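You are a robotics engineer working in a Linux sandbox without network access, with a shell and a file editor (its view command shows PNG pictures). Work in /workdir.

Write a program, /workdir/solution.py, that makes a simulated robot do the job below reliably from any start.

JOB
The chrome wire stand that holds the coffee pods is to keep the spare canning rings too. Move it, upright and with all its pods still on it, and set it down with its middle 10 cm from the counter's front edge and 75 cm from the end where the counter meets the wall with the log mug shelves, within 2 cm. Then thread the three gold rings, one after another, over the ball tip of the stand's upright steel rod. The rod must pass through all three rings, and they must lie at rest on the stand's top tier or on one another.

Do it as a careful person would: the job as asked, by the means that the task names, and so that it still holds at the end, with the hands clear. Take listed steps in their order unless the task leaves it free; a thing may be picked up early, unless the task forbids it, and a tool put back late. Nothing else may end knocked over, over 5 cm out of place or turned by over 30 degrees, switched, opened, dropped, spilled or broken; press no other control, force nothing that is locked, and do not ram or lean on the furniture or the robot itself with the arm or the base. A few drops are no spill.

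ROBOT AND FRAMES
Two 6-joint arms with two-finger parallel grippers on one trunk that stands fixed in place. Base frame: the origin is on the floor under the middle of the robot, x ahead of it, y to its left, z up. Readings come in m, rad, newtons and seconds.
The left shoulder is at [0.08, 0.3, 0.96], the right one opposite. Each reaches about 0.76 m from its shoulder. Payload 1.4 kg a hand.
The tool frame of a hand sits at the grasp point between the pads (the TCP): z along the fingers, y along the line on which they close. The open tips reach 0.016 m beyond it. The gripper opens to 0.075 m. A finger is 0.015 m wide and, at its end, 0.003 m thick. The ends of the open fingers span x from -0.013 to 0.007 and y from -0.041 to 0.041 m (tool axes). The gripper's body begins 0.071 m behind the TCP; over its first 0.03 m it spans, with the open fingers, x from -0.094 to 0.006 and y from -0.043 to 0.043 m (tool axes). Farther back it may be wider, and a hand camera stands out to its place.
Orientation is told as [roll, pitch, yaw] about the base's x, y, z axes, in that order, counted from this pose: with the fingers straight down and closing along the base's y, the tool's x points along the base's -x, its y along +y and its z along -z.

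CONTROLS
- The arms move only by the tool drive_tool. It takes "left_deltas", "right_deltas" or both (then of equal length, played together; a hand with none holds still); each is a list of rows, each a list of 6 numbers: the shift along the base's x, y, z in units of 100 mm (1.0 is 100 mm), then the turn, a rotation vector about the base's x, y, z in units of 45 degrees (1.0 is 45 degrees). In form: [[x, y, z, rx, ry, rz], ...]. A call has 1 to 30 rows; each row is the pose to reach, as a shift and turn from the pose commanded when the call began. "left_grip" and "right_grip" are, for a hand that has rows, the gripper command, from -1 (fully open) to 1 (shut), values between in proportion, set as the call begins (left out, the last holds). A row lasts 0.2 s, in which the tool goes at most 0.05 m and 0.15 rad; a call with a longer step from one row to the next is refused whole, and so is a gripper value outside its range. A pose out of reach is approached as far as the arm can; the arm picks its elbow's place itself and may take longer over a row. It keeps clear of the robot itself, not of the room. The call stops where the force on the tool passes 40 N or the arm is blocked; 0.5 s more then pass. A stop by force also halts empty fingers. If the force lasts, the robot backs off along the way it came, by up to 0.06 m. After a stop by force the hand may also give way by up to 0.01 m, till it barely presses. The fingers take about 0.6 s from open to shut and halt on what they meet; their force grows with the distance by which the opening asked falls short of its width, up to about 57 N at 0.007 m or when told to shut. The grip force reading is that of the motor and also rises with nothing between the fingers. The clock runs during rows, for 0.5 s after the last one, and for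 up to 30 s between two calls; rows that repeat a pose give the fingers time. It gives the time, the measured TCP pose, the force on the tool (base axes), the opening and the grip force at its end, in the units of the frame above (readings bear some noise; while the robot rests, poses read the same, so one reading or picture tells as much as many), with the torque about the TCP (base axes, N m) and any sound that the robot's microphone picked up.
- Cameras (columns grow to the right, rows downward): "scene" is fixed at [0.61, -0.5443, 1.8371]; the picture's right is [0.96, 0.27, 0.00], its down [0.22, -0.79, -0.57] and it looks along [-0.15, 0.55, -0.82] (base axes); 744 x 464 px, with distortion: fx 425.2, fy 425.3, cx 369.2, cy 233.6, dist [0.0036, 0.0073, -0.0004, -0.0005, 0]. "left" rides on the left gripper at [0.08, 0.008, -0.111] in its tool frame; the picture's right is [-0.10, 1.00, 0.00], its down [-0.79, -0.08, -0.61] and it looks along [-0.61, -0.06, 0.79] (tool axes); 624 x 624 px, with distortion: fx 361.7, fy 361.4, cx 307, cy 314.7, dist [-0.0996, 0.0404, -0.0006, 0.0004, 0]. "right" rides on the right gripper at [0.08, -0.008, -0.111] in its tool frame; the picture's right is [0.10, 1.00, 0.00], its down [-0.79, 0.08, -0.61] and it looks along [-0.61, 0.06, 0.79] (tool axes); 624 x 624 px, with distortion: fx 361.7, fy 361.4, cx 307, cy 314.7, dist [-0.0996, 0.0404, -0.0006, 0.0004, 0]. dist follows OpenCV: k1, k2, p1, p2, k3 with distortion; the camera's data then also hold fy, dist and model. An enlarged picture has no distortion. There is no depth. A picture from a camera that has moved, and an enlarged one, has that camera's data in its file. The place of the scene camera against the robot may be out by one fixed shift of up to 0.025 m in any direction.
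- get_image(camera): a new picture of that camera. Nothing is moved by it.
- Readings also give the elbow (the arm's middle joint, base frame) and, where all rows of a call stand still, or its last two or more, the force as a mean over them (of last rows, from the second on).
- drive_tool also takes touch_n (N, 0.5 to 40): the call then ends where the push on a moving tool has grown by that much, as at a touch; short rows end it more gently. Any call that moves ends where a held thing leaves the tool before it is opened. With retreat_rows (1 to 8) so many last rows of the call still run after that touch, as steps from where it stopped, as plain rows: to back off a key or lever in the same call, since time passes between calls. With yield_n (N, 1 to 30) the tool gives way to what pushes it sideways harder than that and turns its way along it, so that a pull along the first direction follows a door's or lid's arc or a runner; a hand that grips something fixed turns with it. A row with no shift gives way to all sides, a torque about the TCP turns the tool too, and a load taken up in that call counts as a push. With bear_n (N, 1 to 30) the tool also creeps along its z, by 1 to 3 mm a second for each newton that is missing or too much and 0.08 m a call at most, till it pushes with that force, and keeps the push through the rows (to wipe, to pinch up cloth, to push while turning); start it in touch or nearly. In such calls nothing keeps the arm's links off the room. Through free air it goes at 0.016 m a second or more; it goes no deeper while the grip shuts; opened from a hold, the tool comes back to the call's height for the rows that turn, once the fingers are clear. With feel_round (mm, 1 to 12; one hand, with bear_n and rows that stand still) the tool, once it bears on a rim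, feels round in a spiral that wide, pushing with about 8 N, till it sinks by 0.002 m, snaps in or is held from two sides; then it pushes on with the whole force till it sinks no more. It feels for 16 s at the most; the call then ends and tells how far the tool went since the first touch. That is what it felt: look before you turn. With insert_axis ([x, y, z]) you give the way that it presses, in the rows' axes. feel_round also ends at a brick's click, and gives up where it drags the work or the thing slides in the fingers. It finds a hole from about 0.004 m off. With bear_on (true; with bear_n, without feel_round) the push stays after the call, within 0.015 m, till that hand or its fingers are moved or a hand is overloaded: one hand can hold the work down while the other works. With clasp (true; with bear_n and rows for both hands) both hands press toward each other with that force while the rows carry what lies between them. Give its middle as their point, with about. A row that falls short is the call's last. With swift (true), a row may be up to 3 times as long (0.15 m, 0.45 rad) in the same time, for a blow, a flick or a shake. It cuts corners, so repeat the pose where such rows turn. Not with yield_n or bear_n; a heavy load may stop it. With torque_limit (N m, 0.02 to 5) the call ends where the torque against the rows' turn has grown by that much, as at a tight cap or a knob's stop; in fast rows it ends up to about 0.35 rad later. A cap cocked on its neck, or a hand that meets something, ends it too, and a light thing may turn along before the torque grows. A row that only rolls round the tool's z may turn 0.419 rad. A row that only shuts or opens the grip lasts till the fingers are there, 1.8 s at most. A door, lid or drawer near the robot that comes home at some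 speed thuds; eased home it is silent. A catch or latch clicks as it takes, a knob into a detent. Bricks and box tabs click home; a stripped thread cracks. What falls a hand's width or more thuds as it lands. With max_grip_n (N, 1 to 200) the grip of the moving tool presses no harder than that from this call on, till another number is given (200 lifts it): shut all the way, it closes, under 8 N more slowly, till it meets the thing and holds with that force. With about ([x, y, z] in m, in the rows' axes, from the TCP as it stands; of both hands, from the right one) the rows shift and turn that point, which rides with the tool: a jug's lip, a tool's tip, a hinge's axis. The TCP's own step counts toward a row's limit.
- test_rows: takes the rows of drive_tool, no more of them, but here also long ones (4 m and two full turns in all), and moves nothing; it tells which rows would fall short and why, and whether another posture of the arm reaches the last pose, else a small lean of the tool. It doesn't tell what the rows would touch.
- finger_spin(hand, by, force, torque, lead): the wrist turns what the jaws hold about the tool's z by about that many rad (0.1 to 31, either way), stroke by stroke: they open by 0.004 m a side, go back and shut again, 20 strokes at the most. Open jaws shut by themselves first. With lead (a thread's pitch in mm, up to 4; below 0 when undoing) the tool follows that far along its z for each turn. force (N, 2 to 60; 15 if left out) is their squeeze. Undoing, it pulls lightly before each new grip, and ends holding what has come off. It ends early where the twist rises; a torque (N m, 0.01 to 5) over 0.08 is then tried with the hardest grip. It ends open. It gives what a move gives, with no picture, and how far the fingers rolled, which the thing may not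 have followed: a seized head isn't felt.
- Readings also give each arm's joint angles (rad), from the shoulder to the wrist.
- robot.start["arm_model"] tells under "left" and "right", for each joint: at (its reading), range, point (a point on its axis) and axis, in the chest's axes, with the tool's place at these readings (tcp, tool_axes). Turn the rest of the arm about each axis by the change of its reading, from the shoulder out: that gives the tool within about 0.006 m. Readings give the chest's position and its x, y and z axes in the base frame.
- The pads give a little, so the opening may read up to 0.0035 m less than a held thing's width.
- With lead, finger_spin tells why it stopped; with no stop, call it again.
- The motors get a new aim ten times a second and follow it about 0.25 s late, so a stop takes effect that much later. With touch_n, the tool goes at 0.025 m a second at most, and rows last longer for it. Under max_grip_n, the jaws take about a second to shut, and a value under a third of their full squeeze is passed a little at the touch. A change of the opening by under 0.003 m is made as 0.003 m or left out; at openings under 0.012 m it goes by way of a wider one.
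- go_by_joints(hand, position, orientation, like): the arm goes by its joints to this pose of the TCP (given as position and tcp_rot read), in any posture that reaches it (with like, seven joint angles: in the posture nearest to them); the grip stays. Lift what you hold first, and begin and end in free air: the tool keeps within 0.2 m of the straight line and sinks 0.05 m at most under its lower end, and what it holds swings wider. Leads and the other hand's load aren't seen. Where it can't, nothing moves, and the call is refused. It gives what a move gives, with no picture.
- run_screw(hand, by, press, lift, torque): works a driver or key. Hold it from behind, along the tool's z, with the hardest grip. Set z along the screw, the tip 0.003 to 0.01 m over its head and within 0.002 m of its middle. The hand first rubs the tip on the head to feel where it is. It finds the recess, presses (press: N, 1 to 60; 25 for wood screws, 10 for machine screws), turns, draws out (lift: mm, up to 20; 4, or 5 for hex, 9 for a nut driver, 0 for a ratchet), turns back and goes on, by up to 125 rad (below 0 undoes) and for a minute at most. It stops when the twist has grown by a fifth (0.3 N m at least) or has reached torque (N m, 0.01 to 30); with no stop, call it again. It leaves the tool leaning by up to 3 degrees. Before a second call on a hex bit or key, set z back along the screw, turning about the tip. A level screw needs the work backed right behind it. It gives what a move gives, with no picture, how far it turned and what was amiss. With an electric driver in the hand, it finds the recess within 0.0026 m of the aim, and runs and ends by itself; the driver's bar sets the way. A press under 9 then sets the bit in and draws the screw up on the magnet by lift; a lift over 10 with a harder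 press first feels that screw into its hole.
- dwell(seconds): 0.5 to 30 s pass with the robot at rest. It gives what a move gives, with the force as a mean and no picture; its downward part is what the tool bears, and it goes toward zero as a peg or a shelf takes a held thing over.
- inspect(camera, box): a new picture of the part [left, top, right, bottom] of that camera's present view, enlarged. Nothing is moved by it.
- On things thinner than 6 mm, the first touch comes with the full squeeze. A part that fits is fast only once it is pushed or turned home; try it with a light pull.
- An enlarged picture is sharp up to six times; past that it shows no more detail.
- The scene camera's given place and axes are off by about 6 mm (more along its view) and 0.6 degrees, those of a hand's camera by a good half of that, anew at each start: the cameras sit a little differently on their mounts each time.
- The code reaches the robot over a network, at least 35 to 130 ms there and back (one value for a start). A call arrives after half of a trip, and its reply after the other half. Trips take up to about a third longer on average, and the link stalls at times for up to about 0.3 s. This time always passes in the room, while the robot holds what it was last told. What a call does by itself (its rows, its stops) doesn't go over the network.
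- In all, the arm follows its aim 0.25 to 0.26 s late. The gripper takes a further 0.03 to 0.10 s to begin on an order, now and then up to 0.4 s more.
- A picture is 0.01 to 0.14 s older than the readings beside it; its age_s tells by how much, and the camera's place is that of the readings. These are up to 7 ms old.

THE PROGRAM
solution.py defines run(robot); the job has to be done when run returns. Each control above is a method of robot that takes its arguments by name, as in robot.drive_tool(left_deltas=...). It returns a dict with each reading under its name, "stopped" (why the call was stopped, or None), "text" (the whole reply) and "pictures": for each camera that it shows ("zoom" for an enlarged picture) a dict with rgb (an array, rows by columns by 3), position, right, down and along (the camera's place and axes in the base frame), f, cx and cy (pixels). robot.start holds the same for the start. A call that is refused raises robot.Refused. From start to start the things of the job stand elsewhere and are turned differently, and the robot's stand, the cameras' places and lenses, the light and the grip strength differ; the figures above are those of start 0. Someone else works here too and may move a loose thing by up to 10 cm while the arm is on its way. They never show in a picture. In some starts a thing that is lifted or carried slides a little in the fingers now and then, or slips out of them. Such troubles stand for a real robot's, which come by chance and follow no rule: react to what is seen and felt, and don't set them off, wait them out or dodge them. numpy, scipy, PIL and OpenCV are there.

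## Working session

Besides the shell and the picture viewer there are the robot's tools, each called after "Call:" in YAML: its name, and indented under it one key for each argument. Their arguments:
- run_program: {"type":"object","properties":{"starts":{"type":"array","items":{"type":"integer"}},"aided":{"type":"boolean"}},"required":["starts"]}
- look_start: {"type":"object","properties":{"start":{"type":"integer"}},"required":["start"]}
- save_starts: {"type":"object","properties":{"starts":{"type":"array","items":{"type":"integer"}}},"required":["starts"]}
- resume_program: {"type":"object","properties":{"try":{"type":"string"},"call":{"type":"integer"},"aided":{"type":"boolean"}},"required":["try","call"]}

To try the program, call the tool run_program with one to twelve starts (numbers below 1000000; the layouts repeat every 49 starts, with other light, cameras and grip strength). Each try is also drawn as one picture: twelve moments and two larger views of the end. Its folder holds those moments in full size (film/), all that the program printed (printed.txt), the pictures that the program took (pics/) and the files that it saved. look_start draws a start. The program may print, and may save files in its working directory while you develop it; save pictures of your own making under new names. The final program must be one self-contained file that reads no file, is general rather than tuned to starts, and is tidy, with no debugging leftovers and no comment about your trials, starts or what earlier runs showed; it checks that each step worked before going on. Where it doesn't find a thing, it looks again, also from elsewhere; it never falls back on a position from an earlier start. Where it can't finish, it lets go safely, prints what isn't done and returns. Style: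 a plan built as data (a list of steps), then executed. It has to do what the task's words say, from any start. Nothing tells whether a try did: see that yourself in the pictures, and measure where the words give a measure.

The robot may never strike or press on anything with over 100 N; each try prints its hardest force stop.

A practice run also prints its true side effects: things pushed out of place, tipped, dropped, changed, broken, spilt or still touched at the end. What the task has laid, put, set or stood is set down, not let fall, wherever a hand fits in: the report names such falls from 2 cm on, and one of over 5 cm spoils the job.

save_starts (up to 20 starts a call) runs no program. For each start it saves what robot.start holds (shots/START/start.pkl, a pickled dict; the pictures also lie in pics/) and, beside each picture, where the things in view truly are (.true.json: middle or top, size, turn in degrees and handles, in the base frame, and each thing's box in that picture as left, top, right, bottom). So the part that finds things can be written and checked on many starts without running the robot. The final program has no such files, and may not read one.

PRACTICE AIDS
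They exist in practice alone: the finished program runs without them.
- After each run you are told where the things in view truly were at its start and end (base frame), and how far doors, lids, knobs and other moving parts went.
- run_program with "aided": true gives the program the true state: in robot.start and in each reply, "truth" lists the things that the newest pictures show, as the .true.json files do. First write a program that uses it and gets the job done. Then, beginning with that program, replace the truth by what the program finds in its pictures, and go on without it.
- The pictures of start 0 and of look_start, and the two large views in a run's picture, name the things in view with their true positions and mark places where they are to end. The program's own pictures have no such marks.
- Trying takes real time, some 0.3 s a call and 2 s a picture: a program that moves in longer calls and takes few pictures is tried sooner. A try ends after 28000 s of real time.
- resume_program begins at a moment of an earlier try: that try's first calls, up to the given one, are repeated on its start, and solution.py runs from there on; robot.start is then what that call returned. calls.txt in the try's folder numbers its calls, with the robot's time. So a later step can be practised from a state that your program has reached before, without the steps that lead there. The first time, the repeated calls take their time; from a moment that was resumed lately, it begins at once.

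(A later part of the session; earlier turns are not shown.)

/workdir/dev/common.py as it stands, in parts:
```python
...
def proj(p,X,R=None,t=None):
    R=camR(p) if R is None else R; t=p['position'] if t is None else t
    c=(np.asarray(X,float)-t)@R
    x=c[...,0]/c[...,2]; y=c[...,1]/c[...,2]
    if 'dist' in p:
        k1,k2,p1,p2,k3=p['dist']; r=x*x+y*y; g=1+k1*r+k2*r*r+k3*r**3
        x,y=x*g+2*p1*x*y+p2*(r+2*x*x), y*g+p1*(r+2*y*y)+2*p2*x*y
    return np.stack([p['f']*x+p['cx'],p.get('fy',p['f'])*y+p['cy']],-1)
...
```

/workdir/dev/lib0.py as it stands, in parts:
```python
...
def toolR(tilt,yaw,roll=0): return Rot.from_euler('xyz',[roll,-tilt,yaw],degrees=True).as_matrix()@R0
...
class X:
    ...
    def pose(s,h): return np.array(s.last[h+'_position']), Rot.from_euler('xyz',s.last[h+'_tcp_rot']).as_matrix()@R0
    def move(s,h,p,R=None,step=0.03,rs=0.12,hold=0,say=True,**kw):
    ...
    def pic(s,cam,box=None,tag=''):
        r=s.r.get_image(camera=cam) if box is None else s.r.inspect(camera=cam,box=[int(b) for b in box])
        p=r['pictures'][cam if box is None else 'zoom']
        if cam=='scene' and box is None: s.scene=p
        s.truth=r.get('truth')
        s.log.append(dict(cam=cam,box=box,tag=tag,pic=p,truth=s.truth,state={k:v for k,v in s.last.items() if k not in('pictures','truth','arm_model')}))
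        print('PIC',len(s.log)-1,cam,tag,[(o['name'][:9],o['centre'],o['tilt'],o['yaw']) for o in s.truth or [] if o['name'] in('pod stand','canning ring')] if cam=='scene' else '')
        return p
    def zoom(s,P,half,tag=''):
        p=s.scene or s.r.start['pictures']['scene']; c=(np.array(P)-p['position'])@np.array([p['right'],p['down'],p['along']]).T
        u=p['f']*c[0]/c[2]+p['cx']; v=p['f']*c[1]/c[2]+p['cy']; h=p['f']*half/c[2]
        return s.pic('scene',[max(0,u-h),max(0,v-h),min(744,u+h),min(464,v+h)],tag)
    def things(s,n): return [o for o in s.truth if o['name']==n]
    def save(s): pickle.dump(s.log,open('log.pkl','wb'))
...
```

Call:
run_program:
  starts: [0]
  aided: true

```text
start 0: the program ran to its end; ended at 56 s after 60 calls; force stops 0; side effects: canning ring c11 is still touched; picture: runs/004_start0/film.png
truly, at the start (base frame, m): pod stand middle [0.65, 0.38, 1.035], turned 0.0 degrees; canning ring middle [0.494, 0.154, 0.917], turned 71.0 degrees; canning ring middle [0.575, -0.071, 0.917], turned 80.0 degrees; canning ring middle [0.563, -0.345, 0.917], turned -78.0 degrees; coffee pod middle [0.619, 0.348, 0.94], turned 0.0 degrees; coffee pod middle [0.618, 0.411, 0.94], turned 0.0 degrees; coffee pod middle [0.682, 0.349, 0.94], turned 0.0 degrees; coffee cabinet right drawer middle [0.667, -0.274, 0.742], slid to 0.0 (shut 0.0, open 0.384); coffee pod middle [0.681, 0.412, 0.94], turned 0.0 degrees; coffee cabinet left drawer middle [0.667, 0.242, 0.742], slid to 0.0 (shut 0.0, open 0.384); back door lever middle [0.298, 0.631, 0.98], turned to -0.0 degrees (shut 0.0, open 45.0); creamer canister middle [0.715, 0.03, 1.035], turned -25.0 degrees
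truly, at the end (base frame, m): pod stand middle [0.545, -0.214, 1.035], turned -58.0 degrees; canning ring middle [0.494, 0.154, 0.917], turned 71.0 degrees; canning ring middle [0.575, -0.071, 0.917], turned 80.0 degrees; canning ring middle [0.553, -0.342, 0.947], turned -76.0 degrees; coffee pod middle [0.538, -0.261, 0.94], turned -57.0 degrees; coffee pod middle [0.588, -0.221, 0.94], turned -57.0 degrees; coffee pod middle [0.501, -0.204, 0.94], turned -58.0 degrees; coffee pod middle [0.555, -0.171, 0.94], turned -59.0 degrees; back door lever middle [0.298, 0.631, 0.98], turned to -0.0 degrees (shut 0.0, open 45.0); creamer canister middle [0.715, 0.03, 1.035], turned -25.0 degrees; mug middle [0.668, 0.469, 1.345], turned -20.0 degrees; red door curtain middle [0.005, 0.472, 1.195], turned to 0.0 degrees (shut 0.0, open 80.0)
truly, parts that move: coffee cabinet right drawer slides from 0 (shut) to 384 (open) mm: 0 at the start, 0 to 0 on the way, 0 at the end; coffee cabinet left drawer slides from 0 (shut) to 384 (open) mm: 0 at the start, 0 to 0 on the way, 0 at the end; back door lever turns from 0 (shut) to 45 (open) degrees: -0 at the start, -0 to -0 on the way, -0 at the end; pendant light switch turns from -25 (shut) to 25 (open) degrees: 25 at the start, 25 to 25 on the way, 25 at the end; coffee maker lid turns from 0 (shut) to 75 (open) degrees: 54.9 at the start, 54.9 to 54.9 on the way, 54.9 at the end; ceiling light switch turns from -25 (shut) to 25 (open) degrees: -25 at the start, -25 to -25 on the way, -25 at the end; pod coffee maker large cup button slides from 0 (shut) to 3 (open) mm: -0 at the start, -0 to -0 on the way, -0 at the end; red door curtain turns from 0 (shut) to 80 (open) degrees: 0 at the start, 0 to 0 on the way, 0 at the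 end
 80.0), ('canning r', [0.563, -0.345, 0.917], 0, -78.0)]
left t 40.6 to [ 0.539 -0.199  1.134] err mm [-0.8  0.1 19.1] deg [-2.1 -2.1 -0.1] F [2.6, -3.3, -0.4] gap 0.0749 0.0 None []
PIC 20 left open 
left t 42.9 to [ 0.455 -0.112  1.154] err mm [0.2 1.  9.8] deg [-0.7 -0.7  0. ] F [5.1, -5.3, 2.5] gap 0.0749 0.1 None []
PIC 21 left back 
left t 46.1 to [0.38 0.25 1.1 ] err mm [-1.8  1.7  3.3] deg [ 0.2 -0.6  0.1] F [-0.5, -2.3, 0.0] gap 0.0749 0.0 None []
PIC 22 scene placed [('pod stand', [0.545, -0.214, 1.035], 0, -58.0), ('canning r', [0.494, 0.154, 0.917], 0, 71.0), ('canning r', [0.575, -0.071, 0.917], 0, 80.0), ('canning r', [0.563, -0.345, 0.917], 0, -78.0)]
PIC 23 scene placed [('pod stand', [0.545, -0.214, 1.035], 0, -58.0), ('canning r', [0.494, 0.154, 0.917], 0, 71.0), ('canning r', [0.575, -0.071, 0.917], 0, 80.0), ('canning r', [0.563, -0.345, 0.917], 0, -78.0)]
right t 48.1 to [ 0.472 -0.37   1.03 ] err mm [-2.8 -1.   1. ] deg [ 0.3  0.  -0. ] F [-4.2, -0.7, -0.6] gap 0.0749 0.0 None []
PIC 24 right ringfar 
right t 49.6 to [ 0.552 -0.377  0.975] err mm [ 0.6 -0.9  0.7] deg [-0.  -0.1  0.2] F [-7.8, 0.0, -2.6] gap 0.0749 0.1 None []
PIC 25 right ringpre 
PIC 26 scene ringpre [('pod stand', [0.545, -0.214, 1.035], 0, -58.0), ('canning r', [0.494, 0.154, 0.917], 0, 71.0), ('canning r', [0.575, -0.071, 0.917], 0, 80.0), ('canning r', [0.563, -0.345, 0.917], 0, -78.0)]
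right t 51.5 to [ 0.552 -0.377  0.93 ] err mm [ 4.1 -0.5  6.8] deg [-0.2 -1.   0.3] F [4.6, -2.2, 2.0] gap 0.0749 0.1 None []
PIC 27 right ringat 
PIC 28 scene ringat [('pod stand', [0.545, -0.214, 1.035], 0, -58.0), ('canning r', [0.494, 0.154, 0.917], 0, 71.0), ('canning r', [0.575, -0.071, 0.917], 0, 80.0), ('canning r', [0.563, -0.345, 0.917], 0, -78.0)]
right t 53.7 to [ 0.556 -0.378  0.937] err mm [ 0.6  0.1 -0.7] deg [-0.2 -0.  -0.2] F [-1.5, 0.1, 1.8] gap 0.0043 56.7 None []
PIC 29 right ringshut 
PIC 30 scene ringshut [('pod stand', [0.545, -0.214, 1.035], 0, -58.0), ('canning r', [0.494, 0.154, 0.917], 0, 71.0), ('canning r', [0.575, -0.071, 0.917], 0, 80.0), ('canning r', [0.562, -0.344, 0.919], 3, -75.0)]
right t 55.4 to [ 0.552 -0.377  0.98 ] err mm [ -3.8  -0.3 -16. ] deg [ 0.2  1.8 -0.1] F [-5.8, 0.0, -4.2] gap 0.0043 56.5 None []
PIC 31 right ringlift 
PIC 32 scene ringlift [('pod stand', [0.545, -0.214, 1.035], 0, -58.0), ('canning r', [0.494, 0.154, 0.917], 0, 71.0), ('canning r', [0.575, -0.071, 0.917], 0, 80.0), ('canning r', [0.553, -0.342, 0.947], 4, -76.0)]
```

```bash
cd /workdir; sed -e "s/, ('canning r'.*//" runs/004_start0/printed.txt | head -42; cat > dev/mont.py <<'E'
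import sys,pickle,cv2,numpy as np
L=pickle.load(open(sys.argv[1]+'/log.pkl','rb')); idx=[int(a) for a in sys.argv[3:]]; n=int(sys.argv[2])
S=1500//n if n>2 else 624
ims=[]
for i in idx:
    im=L[i]['pic']['rgb'][:,:,::-1]
    h,w=im.shape[:2]
    if w>h and L[i]['box'] is not None: im=im[:,(w-h)//2:(w+h)//2]
    if L[i]['cam']!='scene': im=im[::-1,::-1]
    im=cv2.resize(np.ascontiguousarray(im),(S,S),interpolation=cv2.INTER_AREA); cv2.putText(im,f"{i} {L[i]['tag']}",(5,18),0,0.6,(0,255,255),2); ims.append(im)
while len(ims)%n: ims.append(ims[0]*0)
cv2.imwrite('/workdir/dev/m.png',np.vstack([np.hstack(ims[k:k+n]) for k in range(0,len(ims),n)]))
E
python3 dev/mont.py runs/004_start0 4 0 1 2 3 5 7 8 10 11 12 19 21
```

```text
left t 1.4 to [0.38  0.302 0.99 ] err mm [-1.   0.2 -5.1] deg [0.  0.9 0.1] F [0.1, -0.6, -2.8] gap 0.0749 0.1 None []
right t 2.8 to [ 0.38  -0.297  0.99 ] err mm [-1.  -0.5 -5.6] deg [-0.   0.9  0. ] F [-1.2, 0.2, -2.5] gap 0.0749 0.0 None []
right t 4.8 to [ 0.33 -0.45  1.08] err mm [0.3 1.1 5.5] deg [-0.3 -0.5  0. ] F [3.4, -1.5, 4.0] gap 0.0749 0.0 None []
left t 6.8 to [0.432 0.35  1.102] err mm [-1.3 -1.6  0. ] deg [ 0.2  0.6 -0.2] F [3.6, 1.4, 2.4] gap 0.0749 0.0 None []
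PIC 0 left look35 
left t 8.2 to [0.452 0.353 1.122] err mm [2.9 0.5 4.2] deg [-0.  -0.7 -0.1] F [4.1, -1.4, 4.8] gap 0.0749 0.1 None []
PIC 1 left look60 
left t 9.7 to [0.501 0.36  1.122] err mm [-2.1  0.4  6.8] deg [ 0.2 -1.1  0.2] F [-0.4, 0.6, 3.0] gap 0.0749 0.0 None []
PIC 2 left look85 
left t 11.2 to [0.591 0.372 1.122] err mm [-2.4  0.2 -7. ] deg [-0.   0.3  0.1] F [-7.2, -0.8, -3.2] gap 0.0749 0.1 None []
PIC 3 left pre 
PIC 4 scene pre [('pod stand', [0.65, 0.38, 1.035], 0, 0.0)
left t 13.1 to [0.65  0.38  1.122] err mm [0.8 0.9 4.5] deg [ 0.  -0.3 -0. ] F [-10.4, -1.0, -3.2] gap 0.0749 0.1 None []
PIC 5 left at 
PIC 6 scene at [('pod stand', [0.65, 0.38, 1.035], 0, 0.0)
left t 15.3 to [0.651 0.381 1.126] err mm [ 0.3 -2.5 -0.1] deg [-0.2  0.1 -0.5] F [-4.6, -0.7, 0.1] gap 0.0187 56.8 None []
PIC 7 left shut 
PIC 8 scene shut [('pod stand', [0.65, 0.38, 1.036], 0, 0.0)
left t 17.3 to [0.65  0.38  1.167] err mm [ -2.8  -1.  -39.1] deg [-1.   6.1 -0.4] F [-6.4, -1.1, -4.9] gap 0.0187 57.0 None []
left t 18.2 to [0.65  0.38  1.167] err mm [  1.    1.8 -23.8] deg [-0.8  4.3  0.5] F [-7.9, -0.6, -7.9] gap 0.0076 56.8 None []
PIC 9 left lift 
PIC 10 scene lift [('pod stand', [0.66, 0.382, 1.052], 2, 3.0)
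left t 21.9 to [0.54  0.22  1.167] err mm [ 7.8  1.5 -5.3] deg [0.2 1.2 0.3] F [0.2, -1.1, -4.8] gap 0.0072 57.0 None []
PIC 11 scene mid [('pod stand', [0.558, 0.217, 1.069], 2, -19.0)
left t 28.6 to [ 0.54  -0.2    1.167] err mm [ 2.3 -2.2  7.5] deg [-1.3 -1.5  0.5] F [-4.7, 3.7, -5.0] gap 0.0072 57.2 None []
PIC 12 scene goal [('pod stand', [0.554, -0.216, 1.065], 3, -55.0)
PIC 13 left goal 
left t 30.9 to [ 0.54  -0.2    1.147] err mm [  0.   -1.4 -10.8] deg [ 0.5  0.3 -0.1] F [5.0, -4.8, -1.9] gap 0.0072 56.9 None []
PIC 14 scene down [('pod stand', [0.547, -0.212, 1.037], 1, -56.0)
left t 32.2 to [ 0.54  -0.2    1.141] err mm [ 0.2 -1.  -4.9] deg [ 0.5  0.4 -0.1] F [4.9, -6.5, -0.3] gap 0.0072 57.5 None []
PIC 15 scene down [('pod stand', [0.546, -0.212, 1.037], 1, -56.0)
left t 33.5 to [ 0.54  -0.2    1.135] err mm [-0.3 -0.1  1.2] deg [ 0.   0.1 -0.1] F [5.9, -6.9, -0.4] gap 0.0072 56.8 None []
PIC 16 scene down [('pod stand', [0.545, -0.211, 1.037], 1, -57.0)
left t 35.0 to [ 0.54  -0.2    1.129] err mm [-1.9 -0.2  7.2] deg [-0.8 -0.7 -0.1] F [6.6, -7.2, 0.7] gap 0.0072 56.9 None []
PIC 17 scene down [('pod stand', [0.544, -0.211, 1.037], 1, -57.0)
left t 36.6 to [ 0.54  -0.2    1.123] err mm [-0.7  0.  12.2] deg [-1.7 -1.4 -0.1] F [1.1, -1.3, -4.2] gap 0.0072 56.9 None []
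PIC 18 scene down [('pod stand', [0.544, -0.212, 1.037], 1, -58.0)
left t 38.5 to [ 0.54  -0.2    1.117] err mm [-1.3  1.  17.5] deg [-2.1 -1.8 -0.1] F [2.2, -3.3, -1.8] gap 0.0072 57.0 None []
PIC 19 scene down [('pod stand', [0.543, -0.211, 1.037], 2, -58.0)
left t 40.6 to [ 0.539 -0.199  1.134] err mm [-0.8  0.1 19.1] deg [-2.1 -2.1 -0.1] F [2.6, -3.3, -0.4] gap 0.0749 0.0 None []
PIC 20 left open 
left t 42.9 to [ 0.455 -0.112  1.154] err mm [0.2 1.  9.8] deg [-0.7 -0.7  0. ] F [5.1, -5.3, 2.5] gap 0.0749 0.1 None []
```

View /workdir/dev/m.png

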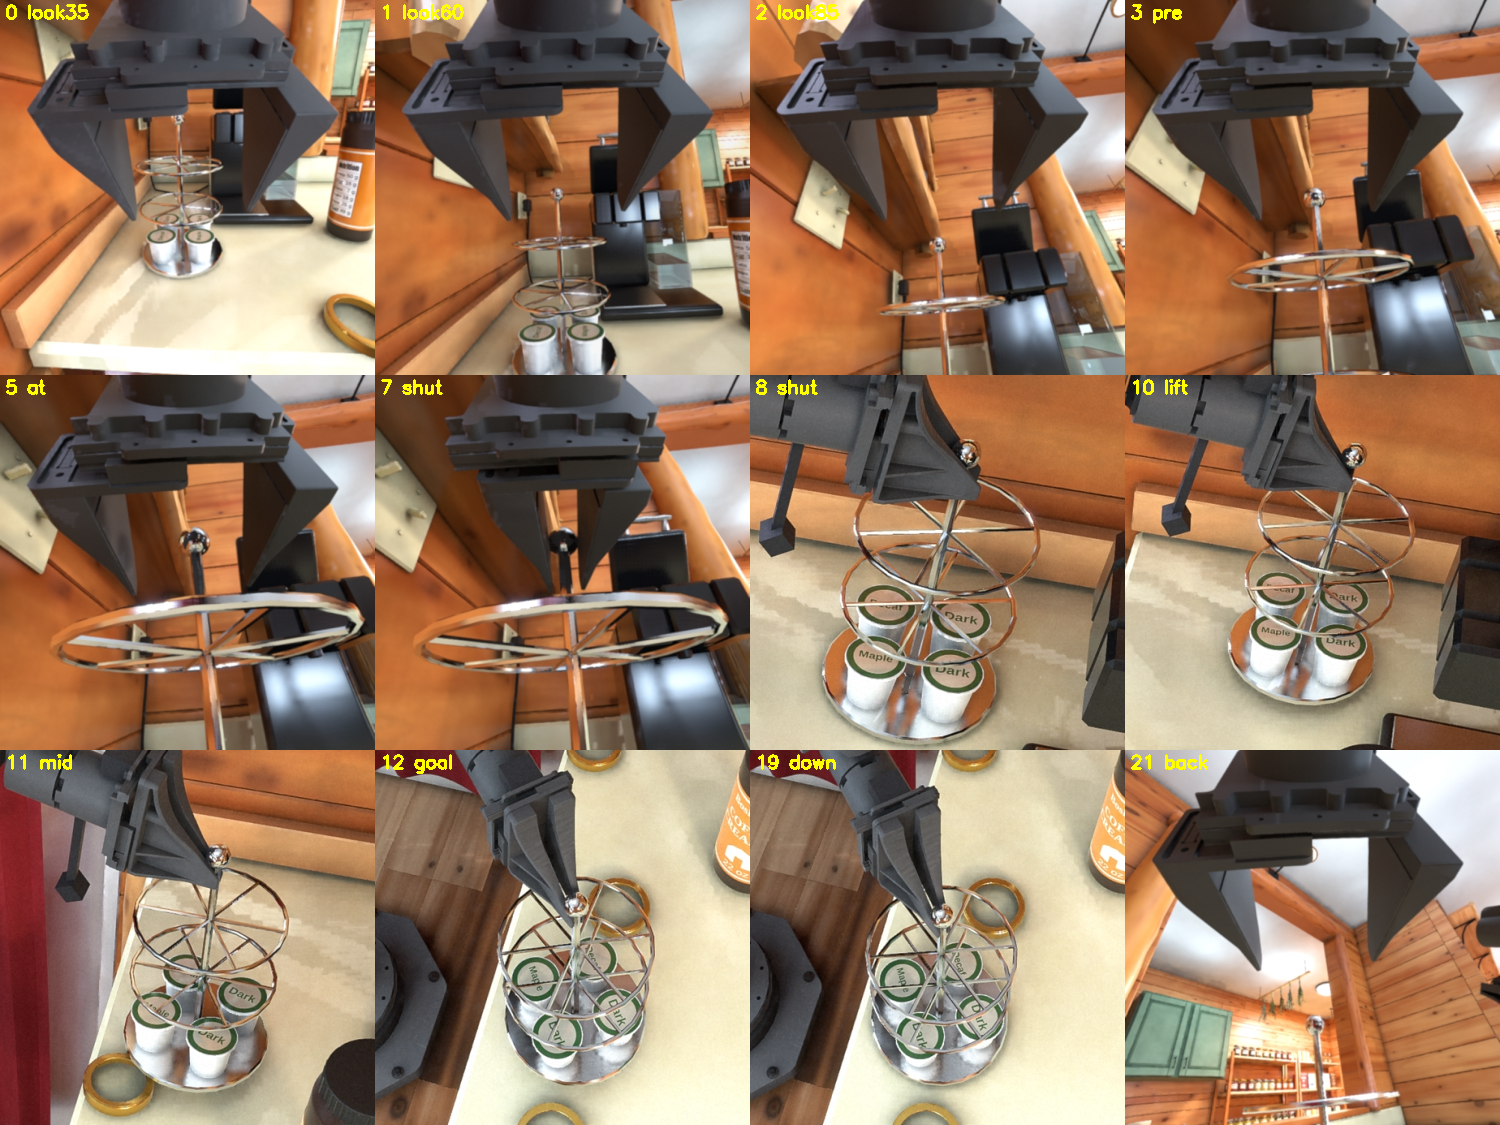

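```bash
cd /workdir; python3 dev/mont.py runs/004_start0 3 24 25 27 29 31 26 28 30 32
```

```text
(no output)
```

View /workdir/dev/m.png

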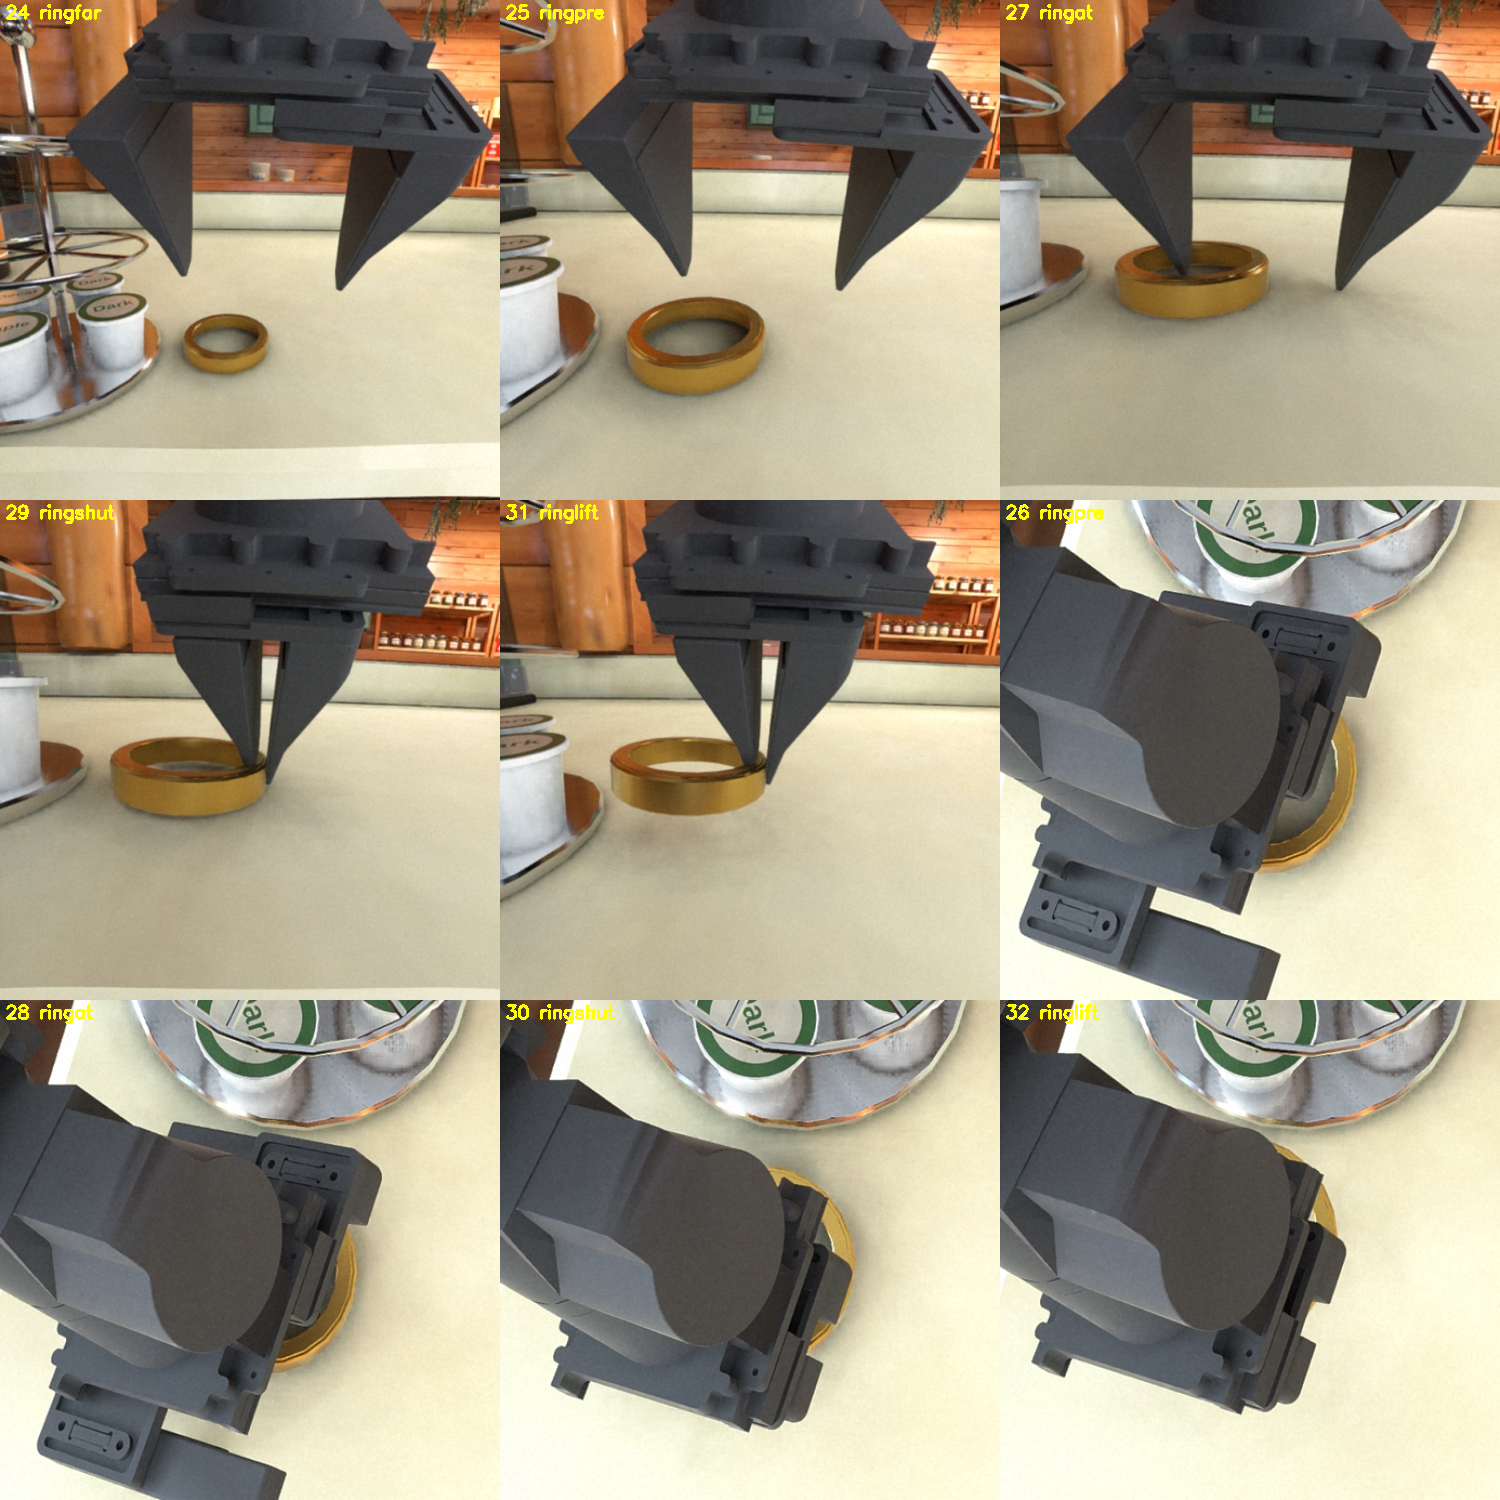

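```bash
cd /workdir; cat dev/lib0.py > solution.py; cat >> solution.py <<'E'
def run(robot):
    x=X(robot)
    try: go(x)
    finally: x.save()
def go(x):
    S=np.array(x.things('pod stand')[0]['centre']); rings=[np.array(o['centre']) for o in x.things('canning ring')]
    lv=x.things('back door lever')
    if lv: off=np.array(lv[0]['centre'])-[.298,.631,.98]
    else: off=np.array(x.things('coffee cabinet right drawer')[0]['centre'])-[0.667,-0.274,0.742]
    for h in('left','right'):
        p,R=x.pose(h); x.move(h,[min(p[0],0.36),p[1],0.99],say=False)
    x.move('right',[0.26,-0.3,1.02],toolR(20,0),say=False)
    x.move('left',[0.26,0.25,1.02],toolR(20,-14),say=False)
    x.pic('scene',tag='full')
    x.zoom(S,0.15,'stand')
    for P in rings: x.zoom(P,0.085,'ring')
    x.zoom(off+[0.52,0.5,0.92],0.13,'corner')
    x.zoom(off+[0.55,0.48,1.25],0.15,'shelf')
    x.zoom(off+[0.5,-0.2,0.91],0.2,'goal')
E
sed -i "s/^        print('PIC'/        if 0: print('PIC'/" solution.py
```

```text
(no output)
```

Call:
run_program:
  starts: [0,1,5,19]
  aided: true

```text
start 0: the program ran to its end; ended at 6 s after 12 calls; force stops 0; side effects: none; picture: runs/005_start0/film.png
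truly, at the start (base frame, m): pod stand middle [0.65, 0.38, 1.035], turned 0.0 degrees; canning ring middle [0.494, 0.154, 0.917], turned 71.0 degrees; canning ring middle [0.575, -0.071, 0.917], turned 80.0 degrees; canning ring middle [0.563, -0.345, 0.917], turned -78.0 degrees; coffee pod middle [0.619, 0.348, 0.94], turned 0.0 degrees; coffee pod middle [0.618, 0.411, 0.94], turned 0.0 degrees; coffee pod middle [0.682, 0.349, 0.94], turned 0.0 degrees; coffee cabinet right drawer middle [0.667, -0.274, 0.742], slid to 0.0 (shut 0.0, open 0.384); coffee pod middle [0.681, 0.412, 0.94], turned 0.0 degrees; coffee cabinet left drawer middle [0.667, 0.242, 0.742], slid to 0.0 (shut 0.0, open 0.384); back door lever middle [0.298, 0.631, 0.98], turned to -0.0 degrees (shut 0.0, open 45.0); creamer canister middle [0.715, 0.03, 1.035], turned -25.0 degrees
truly, at the end (base frame, m): pod stand middle [0.65, 0.38, 1.035], turned 0.0 degrees; canning ring middle [0.494, 0.154, 0.917], turned 71.0 degrees; canning ring middle [0.575, -0.071, 0.917], turned 80.0 degrees; canning ring middle [0.563, -0.345, 0.917], turned -78.0 degrees; red door curtain middle [0.005, 0.472, 1.195], turned to 0.0 degrees (shut 0.0, open 80.0); coffee pod middle [0.619, 0.348, 0.94], turned 0.0 degrees; back door lever middle [0.298, 0.631, 0.98], turned to -0.0 degrees (shut 0.0, open 45.0); coffee pod middle [0.618, 0.411, 0.94], turned 0.0 degrees; coffee pod middle [0.682, 0.349, 0.94], turned 0.0 degrees
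truly, parts that move: coffee cabinet right drawer slides from 0 (shut) to 384 (open) mm: 0 at the start, 0 to 0 on the way, 0 at the end; coffee cabinet left drawer slides from 0 (shut) to 384 (open) mm: 0 at the start, 0 to 0 on the way, 0 at the end; back door lever turns from 0 (shut) to 45 (open) degrees: -0 at the start, -0 to -0 on the way, -0 at the end; red door curtain turns from 0 (shut) to 80 (open) degrees: 0 at the start, 0 to 0 on the way, 0 at the end

start 1: the program ran to its end; ended at 7 s after 12 calls; force stops 0; side effects: none; picture: runs/005_start1/film.png
truly, at the start (base frame, m): pod stand middle [0.653, 0.334, 1.035], turned 94.0 degrees; canning ring middle [0.502, 0.201, 0.917], turned 43.0 degrees; canning ring middle [0.562, 0.034, 0.917], turned -24.0 degrees; canning ring middle [0.61, -0.302, 0.917], turned -162.0 degrees; coffee pod middle [0.619, 0.363, 0.94], turned 94.0 degrees; coffee pod middle [0.687, 0.305, 0.94], turned 94.0 degrees; coffee pod middle [0.682, 0.368, 0.94], turned 94.0 degrees; coffee cabinet left drawer middle [0.667, 0.292, 0.742], slid to 0.0 (shut 0.0, open 0.384); coffee cabinet right drawer middle [0.667, -0.224, 0.742], slid to 0.0 (shut 0.0, open 0.384); back door lever middle [0.298, 0.681, 0.98], turned to -0.0 degrees (shut 0.0, open 45.0); creamer canister middle [0.715, 0.08, 1.035], turned -25.0 degrees
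truly, at the end (base frame, m): pod stand middle [0.653, 0.334, 1.035], turned 94.0 degrees; coffee counter top [0.772, -0.802, 0.91], turned -90.0 degrees; canning ring middle [0.502, 0.201, 0.917], turned 43.0 degrees; canning ring middle [0.562, 0.034, 0.917], turned -24.0 degrees; canning ring middle [0.61, -0.302, 0.917], turned -162.0 degrees; coffee pod middle [0.619, 0.363, 0.94], turned 94.0 degrees; red door curtain middle [0.005, 0.522, 1.195], turned to 0.0 degrees (shut 0.0, open 80.0); back door lever middle [0.298, 0.681, 0.98], turned to -0.0 degrees (shut 0.0, open 45.0); coffee pod middle [0.687, 0.305, 0.94], turned 94.0 degrees; coffee pod middle [0.682, 0.368, 0.94], turned 94.0 degrees
truly, parts that move: coffee cabinet left drawer slides from 0 (shut) to 384 (open) mm: 0 at the start, 0 to 0 on the way, 0 at the end; coffee cabinet right drawer slides from 0 (shut) to 384 (open) mm: 0 at the start, 0 to 0 on the way, 0 at the end; back door lever turns from 0 (shut) to 45 (open) degrees: -0 at the start, -0 to -0 on the way, -0 at the end; red door curtain turns from 0 (shut) to 80 (open) degrees: 0 at the start, 0 to 0 on the way, 0 at the end

start 5: the program ran to its end; ended at 6 s after 12 calls; force stops 0; side effects: none; picture: runs/005_start5/film.png
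truly, at the start (base frame, m): pod stand middle [0.598, 0.379, 1.035], turned -84.0 degrees; canning ring middle [0.57, 0.077, 0.917], turned -175.0 degrees; canning ring middle [0.523, -0.052, 0.917], turned 151.0 degrees; canning ring middle [0.643, -0.426, 0.917], turned 170.0 degrees; coffee pod middle [0.57, 0.344, 0.94], turned -84.0 degrees; coffee pod middle [0.563, 0.407, 0.94], turned -84.0 degrees; coffee pod middle [0.633, 0.351, 0.94], turned -84.0 degrees; coffee pod middle [0.626, 0.414, 0.94], turned -84.0 degrees; coffee cabinet right drawer middle [0.667, -0.274, 0.742], slid to 0.0 (shut 0.0, open 0.384); coffee cabinet left drawer middle [0.667, 0.242, 0.742], slid to 0.0 (shut 0.0, open 0.384); back door lever middle [0.298, 0.631, 0.98], turned to -0.0 degrees (shut 0.0, open 45.0); creamer canister middle [0.715, 0.03, 1.035], turned -25.0 degrees
truly, at the end (base frame, m): pod stand middle [0.598, 0.379, 1.035], turned -84.0 degrees; canning ring middle [0.57, 0.077, 0.917], turned -175.0 degrees; canning ring middle [0.523, -0.052, 0.917], turned 151.0 degrees; canning ring middle [0.643, -0.426, 0.917], turned 170.0 degrees; coffee pod middle [0.57, 0.344, 0.94], turned -84.0 degrees; coffee pod middle [0.563, 0.407, 0.94], turned -84.0 degrees; red door curtain middle [0.005, 0.472, 1.195], turned to 0.0 degrees (shut 0.0, open 80.0); back door lever middle [0.298, 0.631, 0.98], turned to -0.0 degrees (shut 0.0, open 45.0); coffee pod middle [0.633, 0.351, 0.94], turned -84.0 degrees; coffee pod middle [0.626, 0.414, 0.94], turned -84.0 degrees
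truly, parts that move: coffee cabinet right drawer slides from 0 (shut) to 384 (open) mm: 0 at the start, 0 to 0 on the way, 0 at the end; coffee cabinet left drawer slides from 0 (shut) to 384 (open) mm: 0 at the start, 0 to 0 on the way, 0 at the end; back door lever turns from 0 (shut) to 45 (open) degrees: -0 at the start, -0 to -0 on the way, -0 at the end; red door curtain turns from 0 (shut) to 80 (open) degrees: 0 at the start, 0 to 0 on the way, 0 at the end

start 19: the program ran to its end; ended at 7 s after 12 calls; force stops 0; side effects: none; picture: runs/005_start19/film.png
truly, at the start (base frame, m): pod stand middle [0.631, 0.427, 1.035], turned -92.0 degrees; canning ring middle [0.511, 0.227, 0.917], turned 31.0 degrees; canning ring middle [0.573, 0.11, 0.917], turned 5.0 degrees; canning ring middle [0.538, -0.275, 0.917], turned -88.0 degrees; back door lever middle [0.298, 0.731, 0.98], turned to -0.0 degrees (shut 0.0, open 45.0); coffee cabinet right drawer middle [0.667, -0.174, 0.742], slid to 0.0 (shut 0.0, open 0.384); coffee pod middle [0.6, 0.459, 0.94], turned -92.0 degrees; coffee pod middle [0.599, 0.396, 0.94], turned -92.0 degrees; back door middle [-0.015, 0.731, 0.861], turned to 0.0 degrees (shut 0.0, open 100.0); red door curtain middle [0.005, 0.572, 1.195], turned to 0.0 degrees (shut 0.0, open 80.0); coffee pod middle [0.663, 0.458, 0.94], turned -92.0 degrees; coffee pod middle [0.662, 0.395, 0.94], turned -92.0 degrees
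truly, at the end (base frame, m): pod stand middle [0.631, 0.427, 1.035], turned -92.0 degrees; coffee counter top [0.772, -0.752, 0.91], turned -90.0 degrees; canning ring middle [0.511, 0.227, 0.917], turned 31.0 degrees; canning ring middle [0.573, 0.11, 0.917], turned 5.0 degrees; canning ring middle [0.538, -0.275, 0.917], turned -88.0 degrees; coffee pod middle [0.599, 0.396, 0.94], turned -92.0 degrees; coffee pod middle [0.6, 0.459, 0.94], turned -92.0 degrees; coffee pod middle [0.662, 0.395, 0.94], turned -92.0 degrees; red door curtain middle [0.005, 0.572, 1.195], turned to 0.0 degrees (shut 0.0, open 80.0)
truly, parts that move: back door lever turns from 0 (shut) to 45 (open) degrees: -0 at the start, -0 to -0 on the way, -0 at the end; coffee cabinet right drawer slides from 0 (shut) to 384 (open) mm: 0 at the start, 0 to 0 on the way, 0 at the end; back door turns from 0 (shut) to 100 (open) degrees: 0 at the start, 0 to 0 on the way, 0 at the end; red door curtain turns from 0 (shut) to 80 (open) degrees: 0 at the start, 0 to 0 on the way, 0 at the end
```

```bash
cd /workdir; cat > dev/m2.py <<'E'
from common import *
rows=[]
for s in (0,1,5,19):
    L=pickle.load(open(f'../runs/005_start{s}/log.pkl','rb'))
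    rows.append(np.hstack([L[i]['pic']['rgb'][:,122:622,::-1] for i in (1,5,6)]))
cv2.imwrite('m.png',np.vstack(rows[1:]))
E
cd dev; python3 m2.py
```

```text
(no output)
```

View /workdir/dev/m.png

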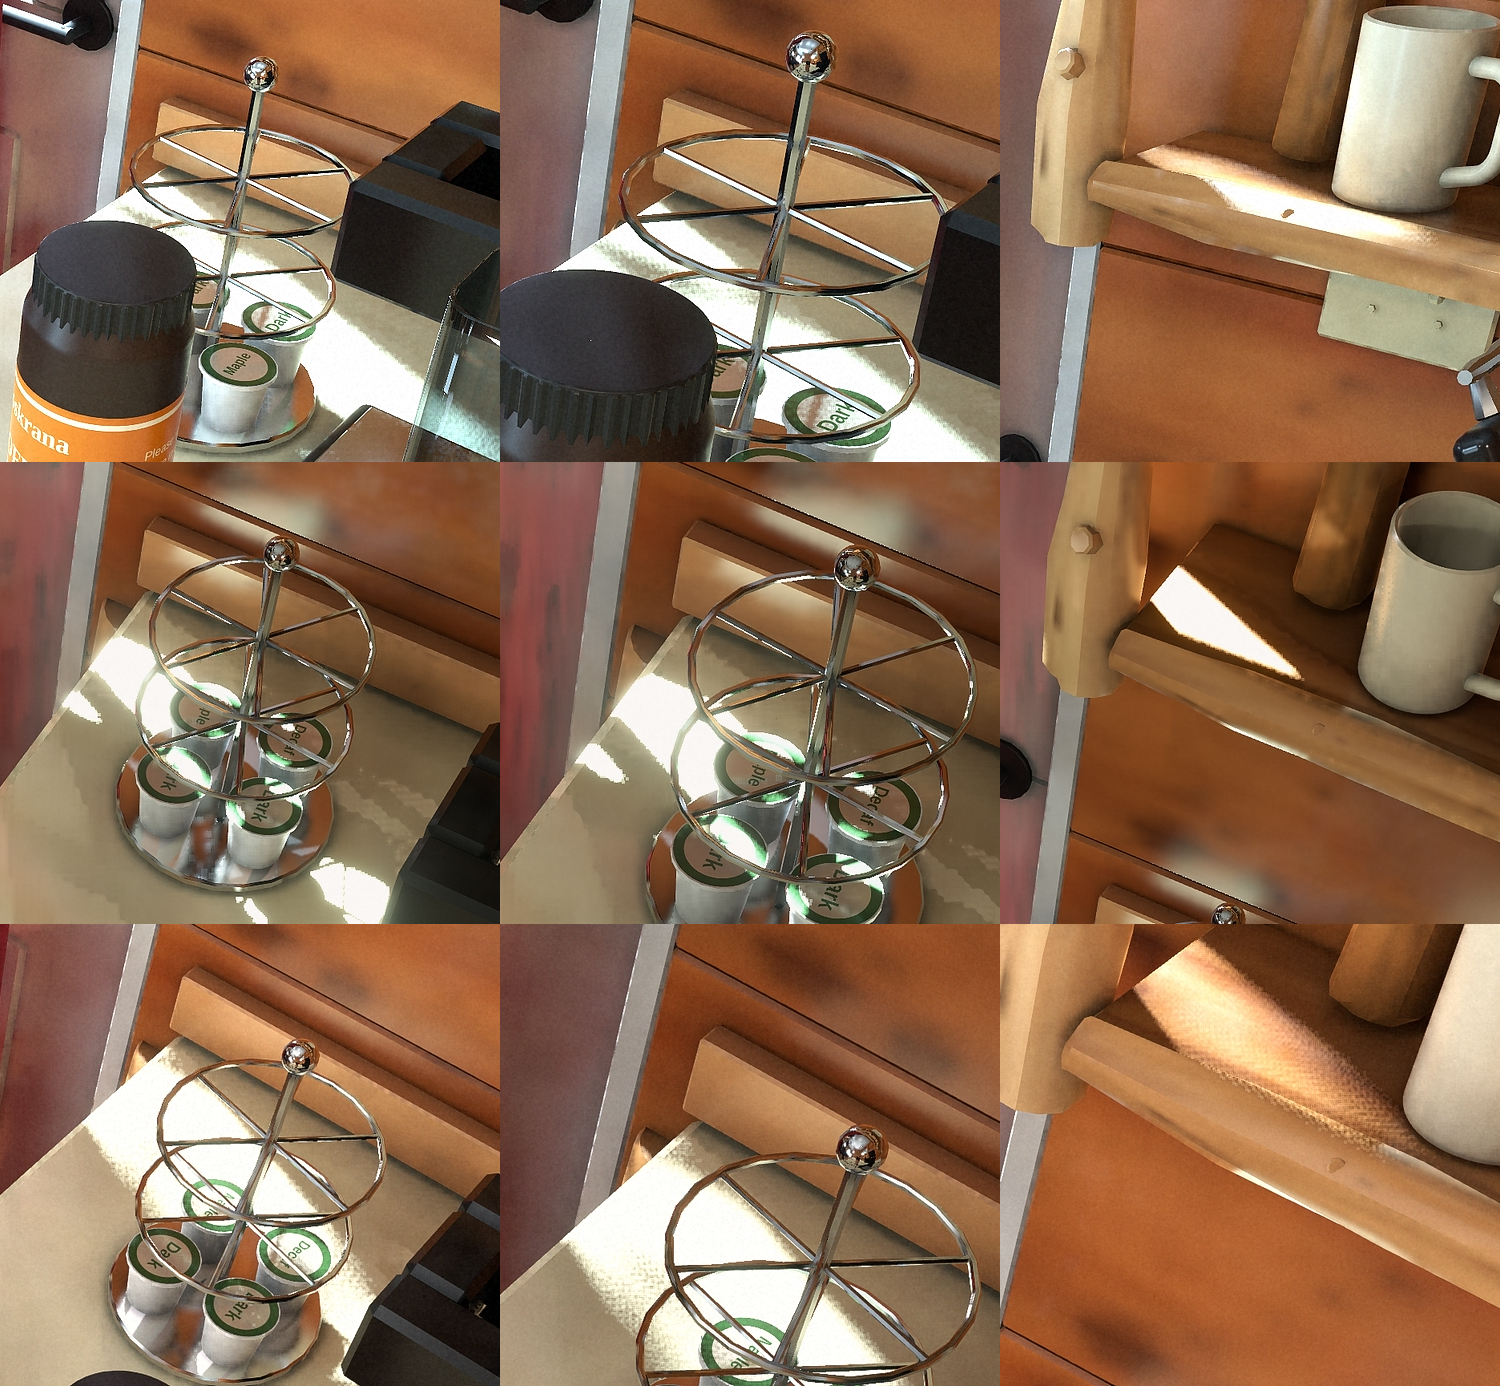

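```bash
cd /workdir/dev; cat > shape0.py <<'E'
from common import *
from scipy.ndimage import map_coordinates
from scipy.optimize import minimize
def grads(p,s):
    im=cv2.GaussianBlur(p['rgb'].astype(np.float32),(0,0),s)
    gx=cv2.Sobel(im,cv2.CV_32F,1,0)/8; gy=cv2.Sobel(im,cv2.CV_32F,0,1)/8
    a=(gx*gx).sum(2); b=(gx*gy).sum(2); c=(gy*gy).sum(2); n=a+c+100
    return (a-c)/n,2*b/n
def pts(p,C,w,sh):
    R1,z1,R2,z2,wr,rr,br,bz,Rb,zb=sh
    Rm=Rot.from_rotvec([w[0],w[1],0]).as_matrix(); eye=Rm.T@(p['position']-C)
    a=np.linspace(0,2*np.pi,120,endpoint=False); c=np.c_[np.cos(a),np.sin(a),0*a]; t=np.c_[-np.sin(a),np.cos(a),0*a]
    P=[];T=[]
    def tube(X,t,r):
        n=np.cross(X-eye,t); n/=np.linalg.norm(n,axis=1)[:,None]
        for s in(1,-1): P.append(X+s*r*n); T.append(t)
    tube(c*R1+[0,0,z1],t,wr); tube(c*R2+[0,0,z2],t,wr)
    z=np.linspace(0.1,0.225,40); tube(np.c_[0*z,0*z,z],np.tile([0,0,1.],(40,1)),rr)
    v=np.array([0,0,bz])-eye; v/=np.linalg.norm(v); e1=np.cross(v,[0,0,1]); e1/=np.linalg.norm(e1); e2=np.cross(v,e1)
    P.append((c[::2,:1]*e1+c[::2,1:2]*e2)*br+[0,0,bz]); T.append(t[::2,:1]*e1+t[::2,1:2]*e2)
    f=c@eye>-0.1*np.linalg.norm(eye[:2]); P.append(c[f]*Rb+[0,0,zb]); T.append(t[f])
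    P=np.vstack(P)@Rm.T+C; T=np.vstack(T)@Rm.T
    u=proj(p,P); d=proj(p,P+1e-4*T)-u; d/=np.linalg.norm(d,axis=1)[:,None]
    return u,d
def score(G,u,d):
    c2=d[:,1]**2-d[:,0]**2; s2=-2*d[:,0]*d[:,1]
    return np.mean(map_coordinates(G[0],u.T[::-1],order=1)*c2+map_coordinates(G[1],u.T[::-1],order=1)*s2)
if __name__=='__main__':
    items=[]
    for s in (0,1,5,19):
        L=pickle.load(open(f'../runs/005_start{s}/log.pkl','rb')); e=L[1]
        items.append((e['pic'],np.array([o for o in e['truth'] if o['name']=='pod stand'][0]['centre'])*[1,1,0]+[0,0,.91]))
    L=pickle.load(open('../runs/004_start0/log.pkl','rb'))
    for i in (0,1): items.append((L[i]['pic'],np.array([.65,.38,.91])))
    sh0=np.array([.068,.17,.068,.09,.002,.004,.01,.241,.075,.008]); outs=[]
    for p,C in items:
        G=grads(p,0.7); Gb=[cv2.GaussianBlur(g,(0,0),4) for g in G]
        u,d=pts(p,C,[0,0],sh0)
        best=max((score(Gb,u+[a,b],d),a,b) for a in range(-60,61,3) for b in range(-60,61,3))
        dep=(C+[0,0,.15]-p['position'])@p['along']; x=np.r_[(best[1]*p['right']+best[2]*p['down'])*dep/p['f'],0,0,np.zeros(10)]*1000
        for bl,free in((4,[0,1,2,3,4,5,6,7,8]),(2,[0,1,2,3,4,5,6,7,8]),(1,[0,1,2,3,4,5,6,7,8,11]),(.5,[0,1,2,3,4,5,6,7,8,9,10,11])):
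            Gb=[cv2.GaussianBlur(g,(0,0),bl) for g in G]
            def f(y):
                x[free]=y; return -100*score(Gb,*pts(p,C+x[:3]/1000,x[3:5]/200,sh0+x[5:]/1000))
            r=minimize(f,x[free].copy(),method='BFGS',options=dict(eps=0.02,maxiter=60)); x[free]=r.x
        print(np.round(x[:3],1),np.round(np.degrees(x[3:5]/200),1),np.round(sh0*1000+x[5:],1),round(r.fun,1))
        im=cv2.resize(p['rgb'][:,:,::-1],None,fx=1.5,fy=1.5); u,d=pts(p,C+x[:3]/1000,x[3:5]/200,sh0+x[5:]/1000)
        for q in u: cv2.circle(im,tuple(np.round((q+.5)*1.5-.5).astype(int)),1,(255,255,0),-1)
        m=(u.min(0)+u.max(0))*.75; outs.append(cv2.getRectSubPix(im,(480,680),tuple(map(float,m))))
    cv2.imwrite('m.png',np.vstack([np.hstack(outs[:3]),np.hstack(outs[3:])]))
E
time python3 shape0.py
```

```text
[  0.5   1.7 -13.4] [-0.8 -0.7] [ 70.8 168.2  71.2  94.6   1.1   3.4   9.4 241.   75.    8. ] -61.7
[-17.5   7.9 -11.1] [0.3 0.3] [ 70.  166.9  69.9  91.1   1.8   3.6  11.2 241.   75.    8. ] -51.2
[-10.2  27.  -19.6] [-0.1  0.4] [ 70.5 167.4  70.5  92.    1.8   3.9  10.8 241.   75.    8. ] -58.0
[  7.    0.5 -23.3] [-0.4  0.4] [ 70.4 167.   70.4  91.2   1.6   3.6  10.9 241.   75.    8. ] -66.7
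[-0.2  6.9 -3.2] [2.2 0.1] [ 67.1 167.4  69.1  92.2   2.1   3.3  10.  241.   75.    8. ] -48.9
[-9.8 12.8  0.7] [2.5 7.1] [ 54.8 157.6  61.   80.4   1.1   2.5   8.4 241.   75.    8. ] -54.3
real	0m7.703s
user	0m7.588s
sys	0m0.212s
```

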